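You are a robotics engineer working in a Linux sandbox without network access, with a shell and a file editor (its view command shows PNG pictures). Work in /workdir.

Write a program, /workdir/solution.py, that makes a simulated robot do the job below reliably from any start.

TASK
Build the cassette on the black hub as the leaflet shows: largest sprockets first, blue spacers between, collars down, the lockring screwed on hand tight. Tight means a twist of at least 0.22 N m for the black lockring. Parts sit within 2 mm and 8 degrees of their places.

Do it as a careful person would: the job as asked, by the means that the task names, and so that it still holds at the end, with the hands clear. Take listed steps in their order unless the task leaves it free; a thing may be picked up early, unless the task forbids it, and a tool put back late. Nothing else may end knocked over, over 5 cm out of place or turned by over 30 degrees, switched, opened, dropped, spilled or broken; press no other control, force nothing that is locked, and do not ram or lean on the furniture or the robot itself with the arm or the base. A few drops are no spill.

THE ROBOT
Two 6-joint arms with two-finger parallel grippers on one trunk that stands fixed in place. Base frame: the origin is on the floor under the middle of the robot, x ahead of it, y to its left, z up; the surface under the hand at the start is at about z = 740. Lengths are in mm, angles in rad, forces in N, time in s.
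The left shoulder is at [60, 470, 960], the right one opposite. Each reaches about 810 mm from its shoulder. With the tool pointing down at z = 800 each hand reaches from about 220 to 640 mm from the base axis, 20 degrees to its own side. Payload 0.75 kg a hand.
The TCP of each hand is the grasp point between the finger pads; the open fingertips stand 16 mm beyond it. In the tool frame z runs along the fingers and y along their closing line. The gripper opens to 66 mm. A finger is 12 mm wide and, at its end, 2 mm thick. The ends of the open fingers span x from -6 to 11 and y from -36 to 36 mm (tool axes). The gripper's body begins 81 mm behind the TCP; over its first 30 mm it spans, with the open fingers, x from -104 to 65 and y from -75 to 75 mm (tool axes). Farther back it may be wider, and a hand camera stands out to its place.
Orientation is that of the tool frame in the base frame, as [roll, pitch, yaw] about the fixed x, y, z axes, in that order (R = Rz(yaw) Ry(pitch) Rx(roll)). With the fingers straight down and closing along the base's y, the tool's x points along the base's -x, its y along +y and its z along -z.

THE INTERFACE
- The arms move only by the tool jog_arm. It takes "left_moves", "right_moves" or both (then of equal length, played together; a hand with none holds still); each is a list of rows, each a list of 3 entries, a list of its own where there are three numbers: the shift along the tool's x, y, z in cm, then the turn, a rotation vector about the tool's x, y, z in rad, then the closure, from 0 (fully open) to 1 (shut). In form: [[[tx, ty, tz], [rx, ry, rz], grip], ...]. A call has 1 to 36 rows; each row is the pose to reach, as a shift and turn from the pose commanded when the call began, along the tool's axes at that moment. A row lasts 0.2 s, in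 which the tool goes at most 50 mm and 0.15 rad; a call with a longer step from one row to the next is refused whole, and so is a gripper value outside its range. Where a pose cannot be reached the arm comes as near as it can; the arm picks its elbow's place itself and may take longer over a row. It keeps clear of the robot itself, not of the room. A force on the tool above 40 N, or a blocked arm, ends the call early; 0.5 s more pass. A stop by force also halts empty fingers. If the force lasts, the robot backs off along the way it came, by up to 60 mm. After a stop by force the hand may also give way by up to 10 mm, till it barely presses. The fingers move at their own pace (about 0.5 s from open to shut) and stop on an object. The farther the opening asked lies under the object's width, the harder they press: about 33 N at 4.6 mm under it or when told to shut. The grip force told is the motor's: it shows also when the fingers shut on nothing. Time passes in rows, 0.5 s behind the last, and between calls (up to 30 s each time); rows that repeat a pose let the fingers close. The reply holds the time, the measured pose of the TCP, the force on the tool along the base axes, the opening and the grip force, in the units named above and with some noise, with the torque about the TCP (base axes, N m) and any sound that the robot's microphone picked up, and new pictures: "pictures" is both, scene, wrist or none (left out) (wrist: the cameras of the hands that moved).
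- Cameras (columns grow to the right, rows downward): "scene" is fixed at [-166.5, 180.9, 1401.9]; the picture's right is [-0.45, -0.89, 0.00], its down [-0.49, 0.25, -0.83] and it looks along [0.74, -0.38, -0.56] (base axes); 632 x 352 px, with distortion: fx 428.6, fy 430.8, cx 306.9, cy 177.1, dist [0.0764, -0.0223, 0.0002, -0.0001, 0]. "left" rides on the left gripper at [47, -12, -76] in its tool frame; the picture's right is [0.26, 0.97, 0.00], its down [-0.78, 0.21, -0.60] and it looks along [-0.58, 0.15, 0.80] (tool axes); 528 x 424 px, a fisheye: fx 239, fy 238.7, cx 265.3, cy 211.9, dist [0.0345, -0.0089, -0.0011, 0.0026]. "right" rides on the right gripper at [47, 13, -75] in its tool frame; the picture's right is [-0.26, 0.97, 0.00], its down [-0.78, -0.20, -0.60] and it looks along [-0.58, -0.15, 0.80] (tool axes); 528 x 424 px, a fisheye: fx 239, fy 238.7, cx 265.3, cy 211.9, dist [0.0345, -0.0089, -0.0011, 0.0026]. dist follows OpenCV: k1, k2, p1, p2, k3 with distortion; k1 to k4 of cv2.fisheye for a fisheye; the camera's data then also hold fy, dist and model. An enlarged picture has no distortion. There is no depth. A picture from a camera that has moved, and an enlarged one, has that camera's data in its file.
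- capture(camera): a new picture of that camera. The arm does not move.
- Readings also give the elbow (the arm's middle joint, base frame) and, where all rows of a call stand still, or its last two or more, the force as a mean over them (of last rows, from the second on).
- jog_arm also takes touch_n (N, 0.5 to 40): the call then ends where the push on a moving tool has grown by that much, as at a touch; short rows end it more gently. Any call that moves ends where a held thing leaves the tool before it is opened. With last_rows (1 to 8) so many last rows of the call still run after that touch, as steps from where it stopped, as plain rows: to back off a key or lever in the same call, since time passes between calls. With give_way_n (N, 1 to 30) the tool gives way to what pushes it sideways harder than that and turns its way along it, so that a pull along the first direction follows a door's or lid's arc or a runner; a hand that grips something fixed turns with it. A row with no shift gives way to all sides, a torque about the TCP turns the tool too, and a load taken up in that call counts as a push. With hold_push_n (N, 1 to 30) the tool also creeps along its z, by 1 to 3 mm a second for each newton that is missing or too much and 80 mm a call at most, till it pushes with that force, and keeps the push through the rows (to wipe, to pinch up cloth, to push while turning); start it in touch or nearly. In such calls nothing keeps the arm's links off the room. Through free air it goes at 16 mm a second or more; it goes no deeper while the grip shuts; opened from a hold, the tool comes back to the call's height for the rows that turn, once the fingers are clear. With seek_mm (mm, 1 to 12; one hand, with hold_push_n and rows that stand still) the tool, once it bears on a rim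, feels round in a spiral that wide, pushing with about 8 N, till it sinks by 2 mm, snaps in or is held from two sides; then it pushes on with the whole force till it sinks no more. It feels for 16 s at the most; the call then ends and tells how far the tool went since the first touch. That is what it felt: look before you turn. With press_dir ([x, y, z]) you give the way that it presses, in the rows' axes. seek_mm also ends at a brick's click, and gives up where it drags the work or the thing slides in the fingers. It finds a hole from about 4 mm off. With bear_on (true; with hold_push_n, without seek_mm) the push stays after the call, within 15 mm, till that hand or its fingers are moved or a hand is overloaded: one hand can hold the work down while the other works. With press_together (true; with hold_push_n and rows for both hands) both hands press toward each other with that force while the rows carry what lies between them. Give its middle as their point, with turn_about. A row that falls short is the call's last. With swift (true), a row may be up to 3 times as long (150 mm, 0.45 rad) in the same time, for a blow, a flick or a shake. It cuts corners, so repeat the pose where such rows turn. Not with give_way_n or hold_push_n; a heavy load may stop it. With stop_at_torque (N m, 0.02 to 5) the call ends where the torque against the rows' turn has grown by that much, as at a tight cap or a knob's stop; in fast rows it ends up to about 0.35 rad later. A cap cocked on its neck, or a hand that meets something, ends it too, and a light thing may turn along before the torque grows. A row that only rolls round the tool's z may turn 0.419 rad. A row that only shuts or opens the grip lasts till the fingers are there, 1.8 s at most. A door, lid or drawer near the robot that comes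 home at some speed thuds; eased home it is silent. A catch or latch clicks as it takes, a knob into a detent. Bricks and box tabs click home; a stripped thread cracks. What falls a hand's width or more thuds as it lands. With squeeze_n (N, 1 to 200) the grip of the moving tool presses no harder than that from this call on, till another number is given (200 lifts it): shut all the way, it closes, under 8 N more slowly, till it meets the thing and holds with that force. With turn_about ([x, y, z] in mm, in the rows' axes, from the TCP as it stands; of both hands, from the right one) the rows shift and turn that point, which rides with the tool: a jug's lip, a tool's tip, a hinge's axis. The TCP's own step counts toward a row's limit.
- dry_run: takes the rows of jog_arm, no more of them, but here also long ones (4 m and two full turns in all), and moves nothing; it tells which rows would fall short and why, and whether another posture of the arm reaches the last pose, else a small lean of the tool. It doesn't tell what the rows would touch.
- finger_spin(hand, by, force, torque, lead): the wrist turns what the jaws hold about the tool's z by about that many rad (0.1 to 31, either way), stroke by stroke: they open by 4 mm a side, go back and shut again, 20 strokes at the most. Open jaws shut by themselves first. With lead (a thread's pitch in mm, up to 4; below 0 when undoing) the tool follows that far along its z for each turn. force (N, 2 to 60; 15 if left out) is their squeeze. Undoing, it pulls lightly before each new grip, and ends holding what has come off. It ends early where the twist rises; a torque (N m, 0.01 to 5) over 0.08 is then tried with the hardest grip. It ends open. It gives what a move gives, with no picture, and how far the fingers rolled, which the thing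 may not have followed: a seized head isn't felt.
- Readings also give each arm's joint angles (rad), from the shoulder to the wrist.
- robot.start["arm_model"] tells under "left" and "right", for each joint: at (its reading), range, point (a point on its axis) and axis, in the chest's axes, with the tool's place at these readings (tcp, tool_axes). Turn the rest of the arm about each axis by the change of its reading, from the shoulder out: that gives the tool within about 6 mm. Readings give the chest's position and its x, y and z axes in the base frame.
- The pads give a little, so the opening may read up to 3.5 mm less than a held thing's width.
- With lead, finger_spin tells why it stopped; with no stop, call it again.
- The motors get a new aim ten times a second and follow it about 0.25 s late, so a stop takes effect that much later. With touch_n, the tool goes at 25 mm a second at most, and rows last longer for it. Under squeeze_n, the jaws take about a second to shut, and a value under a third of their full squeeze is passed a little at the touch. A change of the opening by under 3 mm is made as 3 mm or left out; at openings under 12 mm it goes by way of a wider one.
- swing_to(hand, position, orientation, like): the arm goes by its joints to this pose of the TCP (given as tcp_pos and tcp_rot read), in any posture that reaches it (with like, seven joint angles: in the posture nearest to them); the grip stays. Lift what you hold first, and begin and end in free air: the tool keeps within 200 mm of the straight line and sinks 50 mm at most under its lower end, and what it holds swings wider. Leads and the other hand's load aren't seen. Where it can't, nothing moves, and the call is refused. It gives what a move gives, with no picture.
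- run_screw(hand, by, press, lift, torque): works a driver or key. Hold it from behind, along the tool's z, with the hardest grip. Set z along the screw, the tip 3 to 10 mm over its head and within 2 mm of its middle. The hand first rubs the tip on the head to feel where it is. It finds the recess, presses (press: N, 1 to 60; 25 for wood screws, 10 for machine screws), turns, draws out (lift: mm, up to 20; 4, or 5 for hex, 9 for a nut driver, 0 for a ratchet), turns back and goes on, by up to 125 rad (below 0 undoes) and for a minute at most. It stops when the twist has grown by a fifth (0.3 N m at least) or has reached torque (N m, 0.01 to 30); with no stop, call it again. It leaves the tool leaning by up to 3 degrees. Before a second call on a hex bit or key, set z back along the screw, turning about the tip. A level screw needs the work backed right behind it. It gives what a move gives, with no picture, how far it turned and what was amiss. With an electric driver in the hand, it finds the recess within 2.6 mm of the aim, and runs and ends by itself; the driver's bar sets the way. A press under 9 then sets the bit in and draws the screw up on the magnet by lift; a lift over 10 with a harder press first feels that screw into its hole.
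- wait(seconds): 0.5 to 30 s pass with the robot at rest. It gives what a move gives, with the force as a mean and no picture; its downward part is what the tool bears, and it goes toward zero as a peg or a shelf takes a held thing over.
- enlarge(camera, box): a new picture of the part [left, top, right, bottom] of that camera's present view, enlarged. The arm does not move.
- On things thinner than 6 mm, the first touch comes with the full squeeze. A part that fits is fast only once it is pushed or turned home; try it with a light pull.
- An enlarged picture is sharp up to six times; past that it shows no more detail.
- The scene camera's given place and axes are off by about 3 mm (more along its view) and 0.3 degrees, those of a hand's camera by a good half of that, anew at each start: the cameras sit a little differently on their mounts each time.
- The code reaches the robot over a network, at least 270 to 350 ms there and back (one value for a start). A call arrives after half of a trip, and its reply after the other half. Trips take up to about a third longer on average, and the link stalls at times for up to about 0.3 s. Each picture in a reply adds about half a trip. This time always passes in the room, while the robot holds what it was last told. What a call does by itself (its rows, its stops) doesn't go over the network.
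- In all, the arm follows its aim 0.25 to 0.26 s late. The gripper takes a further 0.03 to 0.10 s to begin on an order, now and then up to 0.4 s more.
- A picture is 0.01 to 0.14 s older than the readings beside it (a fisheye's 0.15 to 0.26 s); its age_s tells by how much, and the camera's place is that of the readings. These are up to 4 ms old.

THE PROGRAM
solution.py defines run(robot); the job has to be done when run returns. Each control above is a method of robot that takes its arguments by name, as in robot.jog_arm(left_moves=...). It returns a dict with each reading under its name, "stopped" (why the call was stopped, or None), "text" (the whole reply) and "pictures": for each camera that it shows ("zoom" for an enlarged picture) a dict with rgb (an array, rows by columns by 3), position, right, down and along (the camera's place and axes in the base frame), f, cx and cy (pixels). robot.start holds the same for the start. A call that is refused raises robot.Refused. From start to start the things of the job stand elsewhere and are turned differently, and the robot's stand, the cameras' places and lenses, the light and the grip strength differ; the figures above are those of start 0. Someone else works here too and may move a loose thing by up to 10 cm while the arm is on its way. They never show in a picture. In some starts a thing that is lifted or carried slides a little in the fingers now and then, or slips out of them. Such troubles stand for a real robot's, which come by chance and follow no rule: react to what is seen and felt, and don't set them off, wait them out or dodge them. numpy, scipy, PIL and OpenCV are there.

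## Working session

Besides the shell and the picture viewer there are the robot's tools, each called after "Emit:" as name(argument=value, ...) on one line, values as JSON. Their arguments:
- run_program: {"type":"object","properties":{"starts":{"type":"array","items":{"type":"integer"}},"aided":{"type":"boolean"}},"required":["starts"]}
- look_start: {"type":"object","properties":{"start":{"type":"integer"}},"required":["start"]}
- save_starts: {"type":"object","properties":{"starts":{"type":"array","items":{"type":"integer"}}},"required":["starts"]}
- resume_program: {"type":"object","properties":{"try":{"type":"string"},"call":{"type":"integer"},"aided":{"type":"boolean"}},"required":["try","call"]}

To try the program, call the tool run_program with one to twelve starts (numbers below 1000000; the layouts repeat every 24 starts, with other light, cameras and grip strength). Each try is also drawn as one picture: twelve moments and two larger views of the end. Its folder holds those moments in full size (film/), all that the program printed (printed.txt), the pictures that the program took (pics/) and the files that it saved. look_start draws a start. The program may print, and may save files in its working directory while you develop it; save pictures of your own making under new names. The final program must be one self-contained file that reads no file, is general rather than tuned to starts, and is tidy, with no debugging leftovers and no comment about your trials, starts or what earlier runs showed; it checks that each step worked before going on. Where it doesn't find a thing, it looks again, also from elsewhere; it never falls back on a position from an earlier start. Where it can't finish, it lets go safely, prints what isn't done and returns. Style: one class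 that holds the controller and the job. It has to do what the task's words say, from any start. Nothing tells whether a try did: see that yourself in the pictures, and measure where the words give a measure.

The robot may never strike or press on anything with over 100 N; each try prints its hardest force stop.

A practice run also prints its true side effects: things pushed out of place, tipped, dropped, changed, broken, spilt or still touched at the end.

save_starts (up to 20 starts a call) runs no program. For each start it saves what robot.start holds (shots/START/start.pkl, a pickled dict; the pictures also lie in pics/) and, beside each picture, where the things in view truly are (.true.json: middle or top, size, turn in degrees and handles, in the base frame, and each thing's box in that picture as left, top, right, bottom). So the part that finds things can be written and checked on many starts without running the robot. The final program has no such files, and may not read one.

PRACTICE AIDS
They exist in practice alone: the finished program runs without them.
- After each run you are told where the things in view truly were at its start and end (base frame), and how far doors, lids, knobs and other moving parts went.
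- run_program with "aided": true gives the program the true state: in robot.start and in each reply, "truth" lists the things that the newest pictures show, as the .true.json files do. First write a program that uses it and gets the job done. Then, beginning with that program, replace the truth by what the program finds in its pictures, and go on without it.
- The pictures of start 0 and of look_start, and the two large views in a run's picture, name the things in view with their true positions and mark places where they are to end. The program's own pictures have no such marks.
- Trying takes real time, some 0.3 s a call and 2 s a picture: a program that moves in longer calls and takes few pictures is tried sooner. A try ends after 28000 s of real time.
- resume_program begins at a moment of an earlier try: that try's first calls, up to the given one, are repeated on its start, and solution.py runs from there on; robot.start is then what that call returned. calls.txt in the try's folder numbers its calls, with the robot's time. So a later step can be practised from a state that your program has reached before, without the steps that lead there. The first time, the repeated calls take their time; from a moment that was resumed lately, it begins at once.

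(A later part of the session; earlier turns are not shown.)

```bash
cd /workdir && sed -n 331,622p src/n_job.py
```

```text
        """Where the middle of the held part's underside is, from the hub's top."""
        return carry(inverse(part.target) @ self.tool(part.hand) @ self.arms[part.hand].held, (0, 0, -part.height / 2))

    def measure_held(self, part, reach):
        """Finds the held part and the hub in one picture of the right camera."""
        arm, tool = self.arms[part.hand], self.tool(part.hand)
        guess = tool @ arm.held
        centre = guess[:3, 3] - (14 if part.kind == "lockring" else 4) * UP
        view = self.zoom("right", centre, max(part.radius + 5 + reach / 2, 34))
        view.covers = [hub_cover(self.hub)]
        T, share = find_part(view, part, deeper(view, guess, (-2, 0, 2)), reach, 4, [2, 2, 2, 0.01, 0.01])
        if share < 0.4 or part.teeth and reach > 5:
            say('    wide', share)  # dev
            pivots = [0] if part.hand == "left" else range(-20, 21, 10)
            guesses = [U for a in pivots for U in deeper(view, tool @ pivoted(arm.held, a * DEG), (-5, 0, 5))]
            T, share = max((T, share), find_part(view, part, guesses, 15, 20, [3, 3, 3, 0.05, 0.05]), key=second)
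        hub, hub_share = self.see_hub(view, [part_cover(part, T)])
        keep(view, 'held', part, T, hub)  # dev
        say('  held', (inverse(guess) @ T)[:3, 3], rotvec(inverse(guess) @ T) / DEG, share, 'hub', hub[:3, 3] - self.hub[:3, 3], hub_share)  # dev
        if share < GOOD_FIT:
            raise InterruptedError(f"the {part.name} is not to be seen in the fingers")
        arm.held = inverse(tool) @ T
        hub = hub if hub_share > 0.3 else part.target @ turn_z(-part.heading)
        part.heading += 40 * DEG * round(rotvec(inverse(part.target) @ T)[2] / (40 * DEG))
        part.target = hub @ turn_z(part.heading)
        say('       off', self.offset(part), rotvec(inverse(part.target) @ T) / DEG)  # dev
        return hub_share > 0.3

    def bring(self, part):
        """Carries the part over the hub and measures both."""
        hand, gap = part.hand, self.hover_gap(part)
        self.park(OTHER[hand])
        for first in (0, 90):
            part.heading = self.best_heading(part, inverse(self.arms[hand].held))[0]
            part.target = self.hub @ turn_z(part.heading)
            self.travel(hand, self.joints(hand, self.over_hub(part, gap + 12)))
            self.glide(hand, self.over_hub(part, gap), 3)
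            if hand == "left":
                top = self.hub[:3, 3]
                self.aim_camera("right", top + 5 * UP, [-UP] + self.slant_sights("right", top, 0.15, first), 150)
            if self.measure_held(part, 10):
                return
        raise InterruptedError("the freehub is not to be seen")

    def line_up(self, part):
        hand, middle = part.hand, self.arms[part.hand].held[:3, 3]
        self.glide(hand, self.over_hub(part, 8), 2)
        self.settle(hand, self.over_hub(part, 0), middle, 0.8, (2, 9), 5, 6)
        self.rest(hand)
        self.measure_held(part, 3)
        self.settle(hand, self.over_hub(part, -0.5), middle, 0.3, (0.5, 6), 3, 18)

    def press(self, part, depth, shifts):
        """Lowers the part by the shoulder alone till it would be depth mm deep, through these (x, y, twist) shifts."""
        hand, held = part.hand, self.arms[part.hand].held
        touch = self.over_hub(part, -0.5)
        higher = true_tool(hand, self.joints(hand, touch) - SHOULDER, self.errors[hand])
        sink = SHOULDER / (higher @ held - touch @ held)[2, 3]
        start, aims = -self.offset(part)[2], []
        for k, (x, y, twist) in enumerate(shifts):
            T = part.target @ shift(x, y, part.height / 2 - 0.5) @ turn_z(twist) @ inverse(held)
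            q = self.joints(hand, T) + sink * (min(start + k + 1, depth) - 0.5)
            aims.append(self.leading_aim(hand, q, SHOULDER * 10))
        self.play(hand, aims)
        say('  pressed', self.offset(part), self.reply[hand + '_ft_force'], self.opening(hand))  # dev

    def release_level(self, part):
        """How deep the held part's underside can go before the fingers meet the parts below."""
        if part.hand == "left":
            return part.release
        tips = carry(inverse(self.arms["right"].held), [(x, 0, FINGER_END) for x in FINGER_EDGES])
        return part.bottom + max(0.0, -part.height / 2 - tips[:, 2].min())

    def entered(self, part):
        """Whether the held part is past the chamfers at the top of the hub."""
        return self.offset(part)[2] < max(-3.0, self.release_level(part) + 0.9)

    def enter(self, part):
        """Presses the part onto the splines, with small circles if it does not go by itself."""
        self.press(part, 8, [(0, 0, 0)] * 12)
        centre, angles = np.zeros(2), np.arange(1, 13) * np.pi / 5
        fade = np.minimum(1, np.arange(11, -1, -1) / 2)
        for radius in (1.0, 1.5, 2.0):
            if self.entered(part):
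                break
            centre = 0.7 * centre - 2 * self.offset(part)[:2]
            circle_shifts = centre + radius * fade[:, None] * level(angles)[:, :2]
            self.press(part, 8, np.c_[circle_shifts, fade * radius * DEG * np.sin(2 * angles)])
        self.measure_held(part, 3)
        return self.entered(part) and np.linalg.norm(self.offset(part)[:2]) < 1.5

    def slide_on(self, part):
        hand = part.hand
        self.bring(part)
        mark(self, 'brought ' + part.name)  # dev
        if not self.can_slide(part):
            raise InterruptedError(f"the {part.name} has slid in the fingers")
        for _ in range(3):
            self.line_up(part)
            if self.enter(part):
                break
        else:
            raise InterruptedError(f"the {part.name} does not go onto the hub")
        if self.offset(part)[2] > self.release_level(part) + 1.5:
            self.glide(hand, self.over_hub(part, self.release_level(part) + 0.5), 1.5, rest=False)
            say('  lowered', self.release_level(part), self.offset(part), self.reply[hand + '_ft_force'])  # dev
        depth, width = self.offset(part)[2], self.opening(hand)
        self.count_as_fitted(part, part.heading)
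        if hand == "left":
            self.let_go(hand, width + 8, (72 - part.grip) * BACKWARD)
        else:
            self.arms[hand].load = None
            self.grip(hand, width + 12)
            self.glide(hand, shift(0, 0, 14 - depth) @ self.tool(hand), 4)

    def count_as_fitted(self, part, heading):
        part.state, part.pose = "fitted", self.hub @ turn_z(heading) @ shift(0, 0, part.bottom + part.height / 2)

    def height_over_seat(self, part):
        """How far the highest side of the part on the hub is above its seat; None if the part cannot be made out."""
        top = self.hub[:3, 3]
        view = self.zoom("right", top + part.bottom * UP / 2, max(part.radius + 8, 38))
        hub, hub_share = self.see_hub(view, [])
        hub = hub if hub_share > 0.3 else self.hub
        view.covers = [hub_cover(hub)]
        seat = hub @ inverse(self.hub) @ part.pose
        guesses = [shift(0, 0, z) @ seat for z in np.arange(-1, 2 - part.bottom)]
        T, share = find_part(view, part, guesses, 0.3, 1, [0.4, 0.4, 2, 0.05, 0.05])
        keep(view, 'seat', part, T, hub)  # dev
        off = inverse(seat) @ T
        say('  seat', off[:3, 3], rotvec(off) / DEG, share, 'hub', hub[:3, 3] - self.hub[:3, 3], hub_share)  # dev
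        return off[2, 3] + 17 * np.linalg.norm(rotvec(off)[:2]) if share > 0.2 else None

    def push_down(self, part):
        """Pushes the part to its seat with the fingertips astride the hub."""
        top = self.hub[:3, 3]
        astride = pose(p=top) @ turn_z(outward("right", top)) @ pinch(14, 0, 0)
        self.park("left")
        self.grip("right", 39)
        self.travel("right", self.joints("right", shift(0, 0, 25) @ astride))
        self.glide("right", shift(0, 0, 8) @ astride, 3)
        self.settle("right", shift(0, 0, 6) @ astride, (0, 0, FINGER_END), 0.5, (-1, 3))
        self.glide("right", shift(0, 0, part.bottom + part.height - 4) @ astride, 1)
        self.glide("right", shift(0, 0, 14) @ astride, 4)

    def check_seat(self, part):
        """Makes sure that the part is on the hub and all the way down."""
        top = self.hub[:3, 3]
        for attempt, first in enumerate((0, 50, -50, 0)):
            if attempt or part.hand == "left":
                self.park("left")
                self.aim_camera("right", top - 10 * UP, self.slant_sights("right", top, 0.6, first), 150)
            height = self.height_over_seat(part)
            if height is not None and -2 < height < (4.5 if part.kind == "spacer" else 1.5):
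                return
            if height is not None and height > 0 and attempt in (1, 2):
                self.push_down(part)
        part.state = "lost"
        raise InterruptedError(f"the {part.name} is not on its seat")

    # ------------------------------------------------------------ screwing the lockring on

    def see_lockring(self, ring):
        """Measures the lockring on the hub; returns the height of its middle over the top of the freehub."""
        view = self.zoom("right", ring.pose[:3, 3], 30)
        T, share = find_part(view, ring, deeper(view, ring.pose, (-2, 0, 2)), 5, 0, [2, 2, 2, 0.01, 0.01])
        keep(view, 'ring', ring, T)  # dev
        say('  ring', (inverse(self.hub) @ T)[:3, 3], T[:3, 2], share)  # dev
        if share < GOOD_FIT:
            ring.state = "lost"
            raise InterruptedError("the lockring is not to be seen on the hub")
        ring.pose = T
        return T[2, 3] - self.hub[2, 3]

    def round_lockring(self, ring, angle, lift=0.0):
        """The tool across the lockring's head, turned by angle degrees from the way that the arm points."""
        middle = ring.pose[:3, 3]
        return pose(p=middle + lift * UP) @ turn_z(outward("right", middle) + angle * DEG) @ pinch(14, 6.0, 1.5)

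    def sweep(self, ring, start, end, lift, rest=True):
        """Turns the tool about the hub's axis; returns the twist that the wrist then feels (N m)."""
        angles = np.linspace(start, end, int(abs(end - start) / 7) + 2)[1:]
        self.follow("right", [self.joints("right", self.round_lockring(ring, a, lift)) for a in angles], rest)
        return -np.dot(self.reply["right_moment"], self.tool("right")[:3, 2])

    def tighten(self, ring):
        """Runs the lockring down with a light grip, which slips at the end, then twists it home with a firm one."""
        if np.linalg.norm(self.tool("right")[:2, 3] - ring.pose[:2, 3]) > 15 or self.opening("right") < 45:
            self.park("left")
            self.grip("right", 52)
            self.travel("right", self.joints("right", self.round_lockring(ring, 0, 25)))
        self.glide("right", self.round_lockring(ring, 0), 3)
        self.sweep(ring, 0, STROKE, 0)
        heights, lift, firm = [], 0.0, False
        for stroke in range(24):
            if stroke % 3 == 0 or firm:
                heights.append(self.see_lockring(ring))
            if stroke > 8 and heights[-1] > max(heights[0] - 0.7, 3.2):
                ring.state = "found"
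                raise InterruptedError("the lockring's thread has not taken")
            lift += 0.6 * (self.round_lockring(ring, STROKE) - self.tool("right"))[2, 3]
            self.settle("right", self.round_lockring(ring, STROKE), (0, 0, FINGER_END), 1.5, (-1.2, 1.5))
            if abs(self.grip("right", 0, 200 if firm else 20) - 2 * ring.radius + 1) > 2.5:
                raise InterruptedError("the fingers missed the lockring")
            angle, twists = STROKE, [0.0]
            while angle > -STROKE and twists[-1] < TIGHT:
                step = 4 if firm else 2 * STROKE
                twists.append(self.sweep(ring, angle, angle - step, lift - 1.5, rest=False))
                angle -= step
            say('  stroke', stroke, firm, np.array(twists), self.reply['right_ft_force'][2], self.reply['right_gripper_force'])  # dev
            self.grip("right", 52)
            if firm and (twists[-1] >= TIGHT or np.sort(twists)[-3] >= TIGHT_ENOUGH):
                self.glide("right", self.round_lockring(ring, angle, 20), 4)
                if self.see_lockring(ring) > 3.2:
                    raise RuntimeError("the lockring is tight before it is down")
                return
            self.sweep(ring, angle, STROKE, lift)
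            firm = twists[-1] > 0.17 or heights[-1] < 1.6
        raise InterruptedError("the lockring does not get tight")

    # ------------------------------------------------------------ the job

    def mount(self, part):
        """Takes one part from whatever state it is in to its place."""
        if part.state == "held":
            part.tries += 1
            if part.tries > 2:
                self.put_down(part)
        if part.state == "lost":
            self.search(part)
        if part.state in ("home", "found"):
            self.fetch(part)
        for _ in range(3):
            if part.state == "held" and not self.can_slide(part):
                self.hand_over(part)
        if part.state == "held":
            self.slide_on(part)
        if part.kind == "lockring":
            self.tighten(part)
        else:
            self.check_seat(part)
        mark(self, 'done ' + part.name)  # dev

    def back_off(self):
        """Frees the hands after a trouble: an empty one opens and draws back, one that holds a part lifts it."""
        for hand, arm in sorted(self.arms.items(), key=lambda item: item[1].load is not None):
            if arm.load:
                self.lift(hand, 15 + max(0.0, 10 - carry(inverse(self.hub), arm.load.pose[:3, 3])[2])
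                          * (np.linalg.norm((arm.load.pose - self.hub)[:2, 3]) < 20))
            elif self.tool(hand)[2, 3] < 1000:
                self.let_go(hand, max(self.opening(hand) + 12 * (arm.closure == 1), 12), 30 * BACKWARD)

    def insist(self, attempts, step, *arguments):
        for attempt in range(attempts):
            try:
                if attempt:
                    with suppress(InterruptedError):
                        self.back_off()
                return step(*arguments)
            except (InterruptedError, self.robot.Refused) as trouble:
                print("Trouble:", trouble)
                say("TROUBLE", trouble)  # dev
                reason = trouble
        raise RuntimeError(reason)

    def clear_hands(self):
        for hand, arm in self.arms.items():
            if arm.load:
                self.put_down(arm.load)
            self.park(hand)

    def build(self):
        done = 0
        try:
            for hand in SIDE:
                self.fix_aim(hand, self.arms[hand].q)
            self.insist(4, self.survey)
            self.insist(4, self.find_hub)
            mark(self, 'surveyed')  # dev
            for part in self.parts:
                self.insist(12, self.mount, part)
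                done += 1
            print("The cassette is built and its lockring is tight.")
        except RuntimeError as reason:
            print(f"Not done, because {reason}. Still to fit:", ", ".join(part.name for part in self.parts[done:]))
        if self.hub is not None:
            with suppress(RuntimeError):
                self.insist(3, self.clear_hands)


def run(robot):
    CassetteJob(robot).build()
```

```bash
cd /workdir && cat src/a_head.py src/e_parts.py src/e_shape.py src/g_spot.py
```

```text
"""Builds the cassette on the black hub.

The hand cameras first survey the bench, which also calibrates both arms.  Each part is then found, gripped,
measured in the fingers, lined up with the splines of the freehub by sight, slid on and checked.  The lockring
is screwed on last.  Lengths are in mm and angles in rad; poses are 4 x 4 matrices.
"""
from contextlib import suppress
from functools import lru_cache
from itertools import islice, product
from types import SimpleNamespace as Record

import cv2
import numpy as np
from scipy.ndimage import map_coordinates
from scipy.spatial.distance import cdist
from scipy.spatial.transform import Rotation

DEG = np.pi / 180
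UP = np.array([0.0, 0.0, 1.0])
TABLE_Z = 740.0


# ---------------------------------------------------------------- the parts, in the leaflet's order

HUB_HEIGHT = 157.0
SPLINE_LENGTH = 35.0
PLATE = 1.8
FINGER_END = 16.0
FINGER_EDGES = (-6.0, 11.0)
OPEN_WIDTH = 66.0
BACKWARD = np.array([0.0, 0.0, -1.0])  # in the tool's axes
TOUCH_DOWN = 2.5  # how far the fingertips aim under a surface that they are to rest on
# The leans of a grasp from above, in degrees, and their worth.
LEANS = {14: 1.0, 0: 0.6, 22: 0.5, -14: 0.4, 30: 0.3, 38: 0.2, -28: 0.15, 46: 0.12, 54: 0.06}


def pitch_radius(teeth):
    return 6.35 / np.sin(np.pi / teeth)


def standing(name, teeth, height, slot, grip, release):
    """A sprocket in the holder, which the left hand slides on by its faces."""
    radius = pitch_radius(teeth) + 1.4
    return Record(name=name, kind="sprocket", teeth=teeth, radius=radius, height=height, bore=16.2, grip=grip,
                  release=release, hand="left", slab="holder", home=shift(slot, 0, 9.5 + radius) @ turn_y(np.pi / 2))


def lying(name, kind, teeth, peg):
    """A part on the peg board, which the right hand slides on by its rim."""
    radius, height, bore, rest = {"spacer": (20.75, 2.52, 18.0, 23.3), "lockring": (19.5, 14.0, 11.0, 17.0),
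                                  "sprocket": (pitch_radius(max(teeth, 11)) + 1.4, 4.3, 16.2, 24.1)}[kind]
    return Record(name=name, kind=kind, teeth=teeth, radius=radius, height=height, bore=bore, grip=bore - 4,
                  release=None, hand="right", slab="board", home=shift(*peg, rest))


def cassette_parts():
    """A part's frame lies in its middle, with z toward the lockring; rim is the z of its widest plate, and grip the
    fingertips' distance from its axis when they pinch its faces.  The other levels are those of its underside, from
    the top of the freehub: bottom when it is seated, release when the fingers can go no deeper."""
    parts = [standing("sprocket cluster", 30, 10.44, 41, 28, -33.5),
             lying("first spacer", "spacer", 0, (-85, -42)),
             standing("21-tooth sprocket", 21, PLATE, -40, 27, -9.5),
             lying("second spacer", "spacer", 0, (0, 42)),
             standing("19-tooth sprocket", 19, PLATE, 80, 26, -8.0),
             lying("third spacer", "spacer", 0, (85, -42)),
             standing("17-tooth sprocket", 17, PLATE, -80, 25, -6.0),
             standing("15-tooth sprocket", 15, 4.3, 0, 23.5, -6.0),
             lying("13-tooth sprocket", "sprocket", 13, (-85, 42)),
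             lying("11-tooth sprocket", "sprocket", 11, (0, -42)),
             lying("lockring", "lockring", 0, (85, 42))]
    stack = -SPLINE_LENGTH
    for part in parts:
        part.bottom, stack = (-2.6 if part.kind == "lockring" else stack), stack + part.height
        part.rim = {"spacer": 0.0, "lockring": 3.3, "sprocket": (part.height - PLATE) / 2}[part.kind]
        part.mass, part.rim = (0.3, -part.rim) if part.teeth == 30 else (0.002 * part.teeth, part.rim)
        part.state, part.pose, part.tried, part.tries = "home", None, [], 0
        part.grasps = sorted(face_grasps(part) + edge_grasps(part), key=lambda grasp: -grasp.worth)
    return parts


# A grasp has the tool's pose T in the part's frame, the width between the shut and between the open fingers, and
# the shift back, in the tool's axes, that frees them.  With one marked own, the part's hand can slide it on the hub.

def face_grasps(part):
    """Grasps across the part's thickness."""
    middle, width = (part.rim, PLATE) if part.teeth == 15 else (0.0, part.height)
    tool = shift(-part.grip - FINGER_END, 0, middle) @ turn_y(np.pi / 2)
    back = (part.radius - part.grip + 15) * BACKWARD
    return [Record(T=turn_z(a * DEG) @ tool @ turn_z(roll * DEG), kind="face", own=part.hand == "left", worth=worth,
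                   width=width, spread=part.height + gap, back=back, press=0.0, at_hub=None)
            for a in range(0, 360, 5) for roll in (-90, 90) for gap, worth in ((18, 1.0), (9, 0.5))]


def pinch(lean, height, floor):
    """The tool from above, closing along y and leaning by so many degrees toward x, with its pads centred on
    the point (0, 0, height) and their lowest corners at floor."""
    lean, depth = lean * DEG, height - floor
    inward = min(depth / max(np.tan(2 * abs(lean)), 1e-3), np.ptp(FINGER_EDGES) / 2 - depth * np.tan(abs(lean)))
    side, corner = (1, FINGER_EDGES[1]) if lean >= 0 else (-1, FINGER_EDGES[0])
    return shift(-side * inward, 0, floor) @ POINT_DOWN @ turn_y(-lean) @ shift(-corner, 0, -FINGER_END)


def edge_grasps(part):
    """Grasps from above or below, across the whole part or across its wall from the bore to the rim.  The fingers
    reach past the widest plate by some depth or, with none, down to what the part lies on."""
    spans = []
    if 2 * part.radius < OPEN_WIDTH - 8:
        spans += [("rim", -part.radius, np.arange(36) * 10 * DEG, depth, worth)
                  for depth, worth in ((3.7 if part.teeth else 4.6, 1.0), (None, 0.5))]
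    if part.kind != "lockring":
        count = part.teeth or 18
        spans += [("wall", part.bore - 2, np.arange(count) * 2 * np.pi / count - np.pi / 2, depth, worth)
                  for depth, worth in ((7.5, 0.5), (4.0, 0.3), (None, 0.2))]
    grasps = []
    for (kind, inner, headings, depth, worth), side, lean in product(spans, (1, -1), LEANS):
        height, width = side * part.rim, part.radius - inner
        floor, press = (height - depth, 0.0) if depth else (-part.height / 2, TOUCH_DOWN)
        slant = np.tan(abs(lean) * DEG) * (kind == "wall")
        if floor < height - 10 or (part.height / 2 - height) * slant > 3.6 or (part.height / 2 - floor) * slant > 8:
            continue
        tool = shift(0, (part.radius + inner) / 2, -press) @ pinch(lean, height, floor)
        back = 30 * (BACKWARD if lean < 30 else UP @ tool[:3, :3])
        grasps += [Record(T=turn_z(a) @ (tool if side > 0 else POINT_DOWN @ tool), kind=kind,
                          own=kind == "rim" and side > 0, worth=worth * LEANS[lean], width=width,
                          spread=min(width + 16, OPEN_WIDTH), back=back, press=press, at_hub=None) for a in headings]
    return grasps


def hooks(part):
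    """Poses of the shut fingers in the bore of a resting part or on its upper face, in the form of grasps.  The
    slack is how far the fingers move before the part follows."""
    up = part.pose[:3, 2] * np.sign(part.pose[2, 2])
    top = part.pose[:3, 3] + up * part.height / 2
    spots = [(top - part.height * UP, part.bore - 6, 1.0)]
    spots += [(top + (part.bore + part.radius) / 2 * unit(np.cross(up, level(a * DEG))), 0.0, 0.2)
              for a in range(0, 360, 60)]
    tip = np.array([(x, y, FINGER_END) for x in FINGER_EDGES for y in (-2, 2)])
    found = []
    for heading, lean, roll in product(range(0, 360, 20), (14, 26, 38, 48), range(0, 360, 45)):
        R = turn_z(heading * DEG) @ POINT_DOWN @ turn_y(-lean * DEG) @ turn_z(roll * DEG)
        corners = carry(R, tip)
        lowest = corners[corners[:, 2].argmin()]
        point = np.r_[(lowest + corners.mean(0))[:2] / 2, lowest[2] + TOUCH_DOWN]
        found += [Record(T=inverse(part.pose) @ pose(p=where - point) @ R, kind="hook", own=False, width=0, spread=0,
                         worth=worth * (1 - lean / 100), back=30 * UP @ R[:3, :3], press=TOUCH_DOWN, slack=slack)
                  for where, slack, worth in spots]
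    return found


def pivoted(held, angle):
    """A held part's pose after it has turned about the fingers' closing line."""
    return pose(turn_y(angle)[:3, :3] @ held[:3, :3], held[:3, 3])


def alike(A, B, degrees):
    return np.trace(A[:3, :3].T @ B[:3, :3]) > 1 + 2 * np.cos(degrees * DEG) and np.linalg.norm((A - B)[:3, 3]) < 30


# ---------------------------------------------------------------- room to move

HAND_BALLS = np.array([[0, y, -85, 22] for y in (-58, -29, 0, 29, 58)]
                      + [[54, 0, -80, 25], [-60, 0, -122, 24], [-95, 0, -117, 30]]
                      + [[-3, 0, z, 38] for z in (-120, -160, -200)], float)
FINGER_TIPS = [len(HAND_BALLS) + k for k in (0, 1, 3, 4)]
FINGER_SKIN = np.array([(x, y, FINGER_END - back) for back in (0, 5, 10, 17, 25) for y in (0, 2.5 + 0.4 * back)
                        for x in np.linspace(FINGER_EDGES[0] - 0.3 * back, FINGER_EDGES[1] + 0.2 * back, 3)])
KEEP_OUT = [[0, 0, 0, 175, 600, 0, 835],  # the robot's stand and the feet of its arms
            [60, 470, 0, 0, 0, 65, 1000],
            [60, -470, 0, 0, 0, 65, 1000],
            [400, -760, 0, 600, 100, 0, 2000],  # the wall on the right
            [625, 300, 0, 55, 75, 0, 775],  # the next workplace: its tray, its hub and its parts
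            [500, 435, 0, 0, 0, 50, 900],
            [570, 650, 0, 170, 130, 0, 800]]


def arm_balls(hand, q, errors, opening):
    """Balls (x, y, z, radius) that cover the forearm, the gripper and the fingers."""
    T = true_tool(hand, q, errors)
    elbow, wrist = links(hand, q)[0][:3, 3], carry(T, (0, 0, -HAND))
    fingers = [[x, side * (opening / 2 + y), z, r] for side in (-1, 1)
               for x, y, z, r in ((2, 1, 11, 6), (0, 6, -8, 13), (0, 14, -40, 26))]
    balls = np.vstack([HAND_BALLS, fingers])
    forearm = [[*(elbow + share * (wrist - elbow)), 38] for share in np.linspace(0, 0.85, 6)]
    return np.vstack([np.c_[carry(T, balls[:, :3]), balls[:, 3]], forearm])


def finger_points(T, openings):
    """Points on the ends of both fingers at these openings, as balls of no size."""
    points = np.vstack([(FINGER_SKIN + (0, opening / 2, 0)) * (1, side, 1) for opening in openings for side in (-1, 1)])
    return np.c_[carry(T, points), np.zeros(len(points))]


def part_balls(part, T):
    rim = carry(T, (part.radius - 6) * level(np.linspace(0, 2 * np.pi, 20, endpoint=False)))
    return np.c_[rim, np.full(len(rim), max(6, part.height / 2 + 2))]


def bench_boxes(places, parts):
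    """Boxes (x, y, heading, half length, half width, rounding, top) for the room, the slabs, pegs and slots."""
    boxes = KEEP_OUT + [[*places[name], slab.length / 2, slab.width / 2, 0, TABLE_Z + 10] for name, slab in SLABS.items()]
    for part in parts[:-1]:
        x, y = (slab_pose(places[part.slab]) @ part.home)[:2, 3]
        sizes = ([(0, 0, 15.5, 24), (20, 7, 0, 22)] if part.slab == "board" else
                 [(12, 36, 0, 38)] if part.teeth == 30 else [(8, 30, 0, 26)])
        boxes += [[x, y, places[part.slab][2], *size[:3], TABLE_Z + size[3]] for size in sizes]
    return np.array(boxes)


def leaflet_front(places, parts):
    """The leaflet stands at the back of the bench, behind all that lies there."""
    corners = [carry(slab_pose(places[name]), np.array([(1, 1, 0), (1, -1, 0), (-1, 1, 0), (-1, -1, 0)])
                     * (slab.length / 2, slab.width / 2, 0))[:, 0].max() for name, slab in SLABS.items()]
    return max([578] + corners + [part.pose[0, 3] + part.radius for part in parts if part.state == "found"]) + 12


def beside(others, balls):
    return Record(balls=np.vstack([others.balls, balls]), boxes=others.boxes, front=others.front)


def gaps(balls, others):
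    """Each ball's gap to the others' balls and boxes, the bench and the leaflet behind."""
    x, y, z, r = balls.T
    rounds = cdist(balls[:, :3], others.balls[:, :3]) - others.balls[:, 3]
    bx, by, heading, length, width, rounding, top = others.boxes.T[:, :, None]
    u, v = (np.abs((x - bx) * np.cos(a) + (y - by) * np.sin(a)) for a in (heading, heading + np.pi / 2))
    boxes = outside(outside(u - length, v - width) - rounding, z - top)
    leaflet = np.maximum.reduce([0.9 * (others.front - x) + 0.42 * (z - TABLE_Z), z - 1010, -420 - y])
    return np.minimum.reduce([rounds.min(1), boxes.min(0), z - TABLE_Z, leaflet]) - r


def clearance(balls, others):
    return gaps(balls, others).min()


def overlap(part, T, others):
    """How deep, summed over its rim, the part at T lies in other things."""
    rim = carry(T, part.radius * level(np.arange(72) * 5 * DEG))
    return np.maximum(2 - gaps(np.c_[rim, np.zeros(len(rim))], others), 0).sum()


def outside(a, b):
    """The distance from a corner's solid, given those from its two faces."""
    return np.hypot(np.maximum(a, 0), np.maximum(b, 0)) + np.minimum(np.maximum(a, b), 0)


# ---------------------------------------------------------------- outlines of the hub and the parts
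# An outline is an array of edge points, each with its place, its tangent and the normals of its two faces.

def edge_points(a, b, face, other, spacing):
    """Outline points spread along the straight edges from a to b."""
    rows = []
    for a, b, face, other in zip(*np.broadcast_arrays(a, b, face, other)):
        count = max(1, int(np.linalg.norm(b - a) / spacing))
        rows += [[a + (b - a) * (k + 0.5) / count, unit(b - a), face, other] for k in range(count)]
    return np.array(rows)


def loop(corners, levels, spacing, hollow):
    """The edges of a wall on a closed polygon; levels lists (z, +1 or -1) for its top and bottom edges."""
    ends = np.roll(corners, -1, 0)
    out = np.cross(unit(ends - corners), -UP if hollow else UP)
    return np.vstack([edge_points(corners + z * UP, ends + z * UP, out, side * UP, spacing) for z, side in levels])


def wall(radii, angles, levels, spacing, hollow=False):
    return loop(np.asarray(radii, float)[..., None] * level(np.asarray(angles, float)), levels, spacing, hollow)


def circle(radius, levels, hollow=False, count=60):
    return wall(radius / np.cos(np.pi / count), np.arange(count) * 2 * np.pi / count, levels, 99, hollow)


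def ninefold(outline):
    return np.vstack([outline @ turn_z(k * 40 * DEG)[:3, :3].T for k in range(9)])


def teeth_outline(teeth, levels):
    shares = np.array([0.0, 0.07, 0.14, 0.23, 0.32, 0.41, 0.5])
    heights = np.array([2.0, 2.0, 0.06, -1.37, -2.97, -3.65, -3.78])
    shares, heights = np.r_[-shares[:0:-1], shares[1:-1]], np.r_[heights[:0:-1], heights[1:-1]]
    angles = (np.arange(teeth)[:, None] + 0.5 + shares).ravel() * 2 * np.pi / teeth
    return wall(np.tile(heights, teeth) + pitch_radius(teeth), angles, levels, 9)


def bore_outline(levels):
    angles = np.arange(9)[:, None] * 40 + np.array([-10.32, 0, 10.32, 10.32, 20, 29.68])
    return wall(np.tile([17.38] * 3 + [16.2] * 3, 9), angles.ravel() * DEG, levels, 1.3, True)


def window_outline(outer, levels):
    angles = np.linspace(7.11, 32.89, 5) * DEG
    return ninefold(wall([outer] * 5 + [24.08] * 5, np.r_[angles, angles[::-1]], levels, 3.5, True))


def hole_outline(centre, radius, levels):
    return ninefold(loop(radius * level(np.arange(12) * np.pi / 6) + (centre, 0, 0), levels, 9, True))


@lru_cache(None)
def part_outlines(kind, teeth, side):
    """The round or nine-fold features of a part, and its teeth, as they show from above (side 1) or below (-1)."""
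    def faces(height):
        return [(height / 2, 1), (-height / 2, -1)]

    if kind == "spacer":
        return [np.vstack([circle(18.03, faces(2.7), True), circle(20.4, faces(2.7))])]
    if kind == "lockring":
        end = [circle(10.98, [(7, 1)], True)] if side > 0 else [circle(10.45, [(-7.5, -1)], True),
                                                                circle(12.95, [(-7.5, -1)])]
        return [np.vstack(end + [circle(19.05, [(7, 1), (-0.36, -1)])])]
    if teeth == 30:
        windows = window_outline(39.62 if side > 0 else 51.73, [(5.22 * side, side), ((5.22 - PLATE) * side, -side)])
        rims = [teeth_outline(30, [(PLATE - 5.22, 1), (-5.22, -1)])]
        if side > 0:
            rims += [teeth_outline(27, [(PLATE / 2, 1)]), teeth_outline(24, [(5.22, 1)])]
        return [np.vstack([bore_outline(faces(10.44)), windows]), np.vstack(rims)]
    if teeth <= 15:
        inner = [bore_outline(faces(4.21))] + ([circle(20.38, [(-2.1, -1)])] if side < 0 else [])
        return [np.vstack(inner), teeth_outline(teeth, [(2.1, 1), (2.1 - PLATE, -1)])]
    both = faces(PLATE)
    holes = {21: window_outline(33.54, both), 19: hole_outline(27.26, 5.68, both), 17: hole_outline(25.25, 3.64, both)}
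    return [np.vstack([bore_outline(both), holes[teeth]]), teeth_outline(teeth, both)]


@lru_cache(None)
def hub_outlines():
    """The round features of the freehub and its ribs; the origin is the middle of its top, a rib lies on x."""
    rounds = [circle(13.85, [(0, 1)], True), circle(15.3, [(0, 1)]),
              circle(6.99, [(3.02, 1)], count=36), circle(8.47, [(1.44, 1)], count=36)]
    out, side = np.eye(3)[:2]
    ribs = [edge_points([[17.25, -2.64, -1.25]], [[17.25, 2.64, -1.25]], out, UP, 1.3)]
    for s in (-1, 1):
        corner = [[17.25, s * 2.64, -1.25]]
        ribs += [edge_points([[15.97, s * 1.48, 0]], corner, UP, s * side, 1.0),
                 edge_points(corner, [[17.25, s * 2.64, -12]], out, s * side, 2.5)]
    return np.vstack(rounds), ninefold(np.vstack(ribs))


def finger_corners(T, opening):
    """The corners of each finger; the first four are those of its tip."""
    return [carry(T, [[x, side * (opening / 2 + y), z] for x, y, z in (
        (-3, 0, 16), (7, 0, 16), (-3, 2, 16), (7, 2, 16), (-28, 4, -45), (28, 4, -45), (-28, 28, -42), (28, 28, -42))])
        for side in (-1, 1)]


def mask_fingers(view, fingers):
    free = np.ones(view.rgb.shape[:2], np.float32)
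    for corners in fingers:
        if carry(inverse(view.T), corners)[:, 2].min() > 5:
            cv2.fillConvexPoly(free, cv2.convexHull(np.round(project(view, corners)).astype(np.int32)), 0)
    view.free = cv2.erode(free, np.ones((11, 11)), borderValue=0)
    view.covers, view.maps = [], {}


def mask_part(view, part):
    rim = carry(part.pose, (part.radius + 3) * level(np.arange(24) * 15 * DEG))
    if carry(inverse(view.T), rim)[:, 2].min() > 5:
        cv2.fillConvexPoly(view.free, cv2.convexHull(np.round(project(view, rim)).astype(np.int32)), 0)


def part_cover(part, T):
    """A cover is a pile of flat rings that hides what lies behind it."""
    levels = (0, 7) if part.kind == "lockring" else (-part.height / 2, part.height / 2)
    return Record(T=T, levels=levels, inner=part.bore - 0.5, outer=part.radius)


def hub_cover(T):
    return Record(T=T, levels=np.arange(0, -SPLINE_LENGTH, -3), inner=0, outer=16.0)


def rough_outline(part, side):
    """A part's outline about its widest plate, without the features that depend on the turn of its splines."""
    if part.teeth:
        return np.vstack([teeth_outline(part.teeth, [(0, side)]), circle(16.8, [(0, side)], True)])
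    return part_outlines(part.kind, 0, side)[0] - np.outer((1, 0, 0, 0), part.rim * UP)


def levelled(T):
    axis = np.cross(T[:3, 2], UP) * np.sign(T[2, 2])
    return pose(turn(unit(axis) * np.arccos(min(abs(T[2, 2]), 1)))[:3, :3] @ T[:3, :3], T[:3, 3])


def facing(view, T):
    return T if (view.T[:3, 3] - T[:3, 3]) @ T[:3, 2] > 0 else T @ TURN_OVER


def colour_fits(view, part, T):
    """Whether the part's face at T has the right colour."""
    ring = ((part.bore + 1 + min(part.radius, 21)) / 2 * level(np.arange(36) * 10 * DEG) + UP * part.height / 2)
    rgb = sample(view.rgb, project(view, carry(facing(view, T), ring)), 1.0)
    blue, dark = np.mean(tint(rgb, "blue") > 1) > 0.5, np.mean(rgb.max(1) < 0.6) > 0.5
    return {"spacer": blue, "lockring": dark and not blue, "sprocket": not blue}[part.kind]


def either_side(view, part, T, share):
    """The pose T and its fit or, if that fits clearly better, the same with the part turned over."""
    if part.height < 3:
        return T, share
    over = T @ shift(0, 0, part.rim) @ TURN_OVER @ shift(0, 0, -part.rim)
    over, other = find_part(view, part, deeper(view, over, (-2, 0, 2)), 2, 20, [3, 3, 3, 0.05, 0.05])
    return (over, other) if other > share + 0.05 else (T, share)


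def close_in(view, part, guess):
    """The part's pose and its fit, from a guess of its widest plate that may be off and the wrong side up."""
    twists = np.array([-1, 0, 1]) * np.pi / 3 / part.teeth if part.teeth else [0]
    tilts = [np.array([a, b, 0]) * DEG for a in range(-10, 11, 5) for b in range(-10, 11, 5)]
    fits = []
    for side, flip in ((1, np.eye(4)), (-1, TURN_OVER))[:1 + (part.height > 3)]:
        outline, T = rough_outline(part, side), facing(view, guess) @ flip
        for size in (1.0, 0.5):
            depths = [U for start in (T, levelled(T)) for U in deeper(view, start, size * np.arange(-15, 16, 3))]
            T = match(view, outline, [U @ turn_z(a) for U in depths for a in twists], 8 * size)
            T = match(view, outline, [T @ turn(size * tilt) for tilt in tilts], 2)
        fits.append(find_part(view, part, [T @ shift(0, 0, -part.rim)], 2, 20, [3, 3, 3, 0.05, 0.05]))
    T, share = either_side(view, part, *max(fits, key=second))
    edge_on = abs(T[:3, 2] @ unit(T[:3, 3] - view.T[:3, 3])) < 0.2
    sunk = T[2, 3] - part.radius * np.hypot(*T[:2, 2]) < TABLE_Z - 9
    return T, share if colour_fits(view, part, T) and not edge_on and not sunk else 0.0


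def mirrored(view, T):
    """The other pose in which a flat ring at T has the same outline."""
    return pose(turn(np.pi * unit(T[:3, 3] - view.T[:3, 3]))[:3, :3] @ T[:3, :3] @ turn_z(np.pi)[:3, :3], T[:3, 3])


def spot(view, part, point, reach):
    """The part's pose and its fit, if it rests in any way within reach mm of this point of a surface."""
    eye, guesses = view.T[:3, 3], []
    for k in np.arange(0.5, 170):
        tilt = np.arccos(1 - k / 170) if k > 1 else 0.0
        for lift in (2, 14):
            height = part.radius * np.sin(tilt) + lift
            centre = eye + (point + 15 * UP - eye) * (eye[2] - point[2] - height) / (eye[2] - point[2] - 15)
            T = facing(view, pose(p=centre) @ turn_z(2.4 * k) @ turn_y(tilt))
            if T[:3, 2] @ unit(eye - centre) > 0.3:
                guesses += [T @ turn_z(2 * np.pi / 3 * n / max(part.teeth, 1)) for n in range(3 if part.teeth else 1)]
    view.maps[4] = edge_maps(view, 4)
    unmasked = Record(**{**vars(view), "free": np.ones_like(view.free)})
    tried, fits = [], []
    for T in islice(matches(unmasked, rough_outline(part, 1), guesses, reach, 4), 150):
        if len(tried) < 7 and all(np.linalg.norm(T[:2, 3] - U[:2, 3]) > 12 or T[:3, 2] @ U[:3, 2] < 0.9 for U in tried):
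            tried.append(T)
            fits.append(close_in(view, part, T))
    return max(fits, key=second)
```

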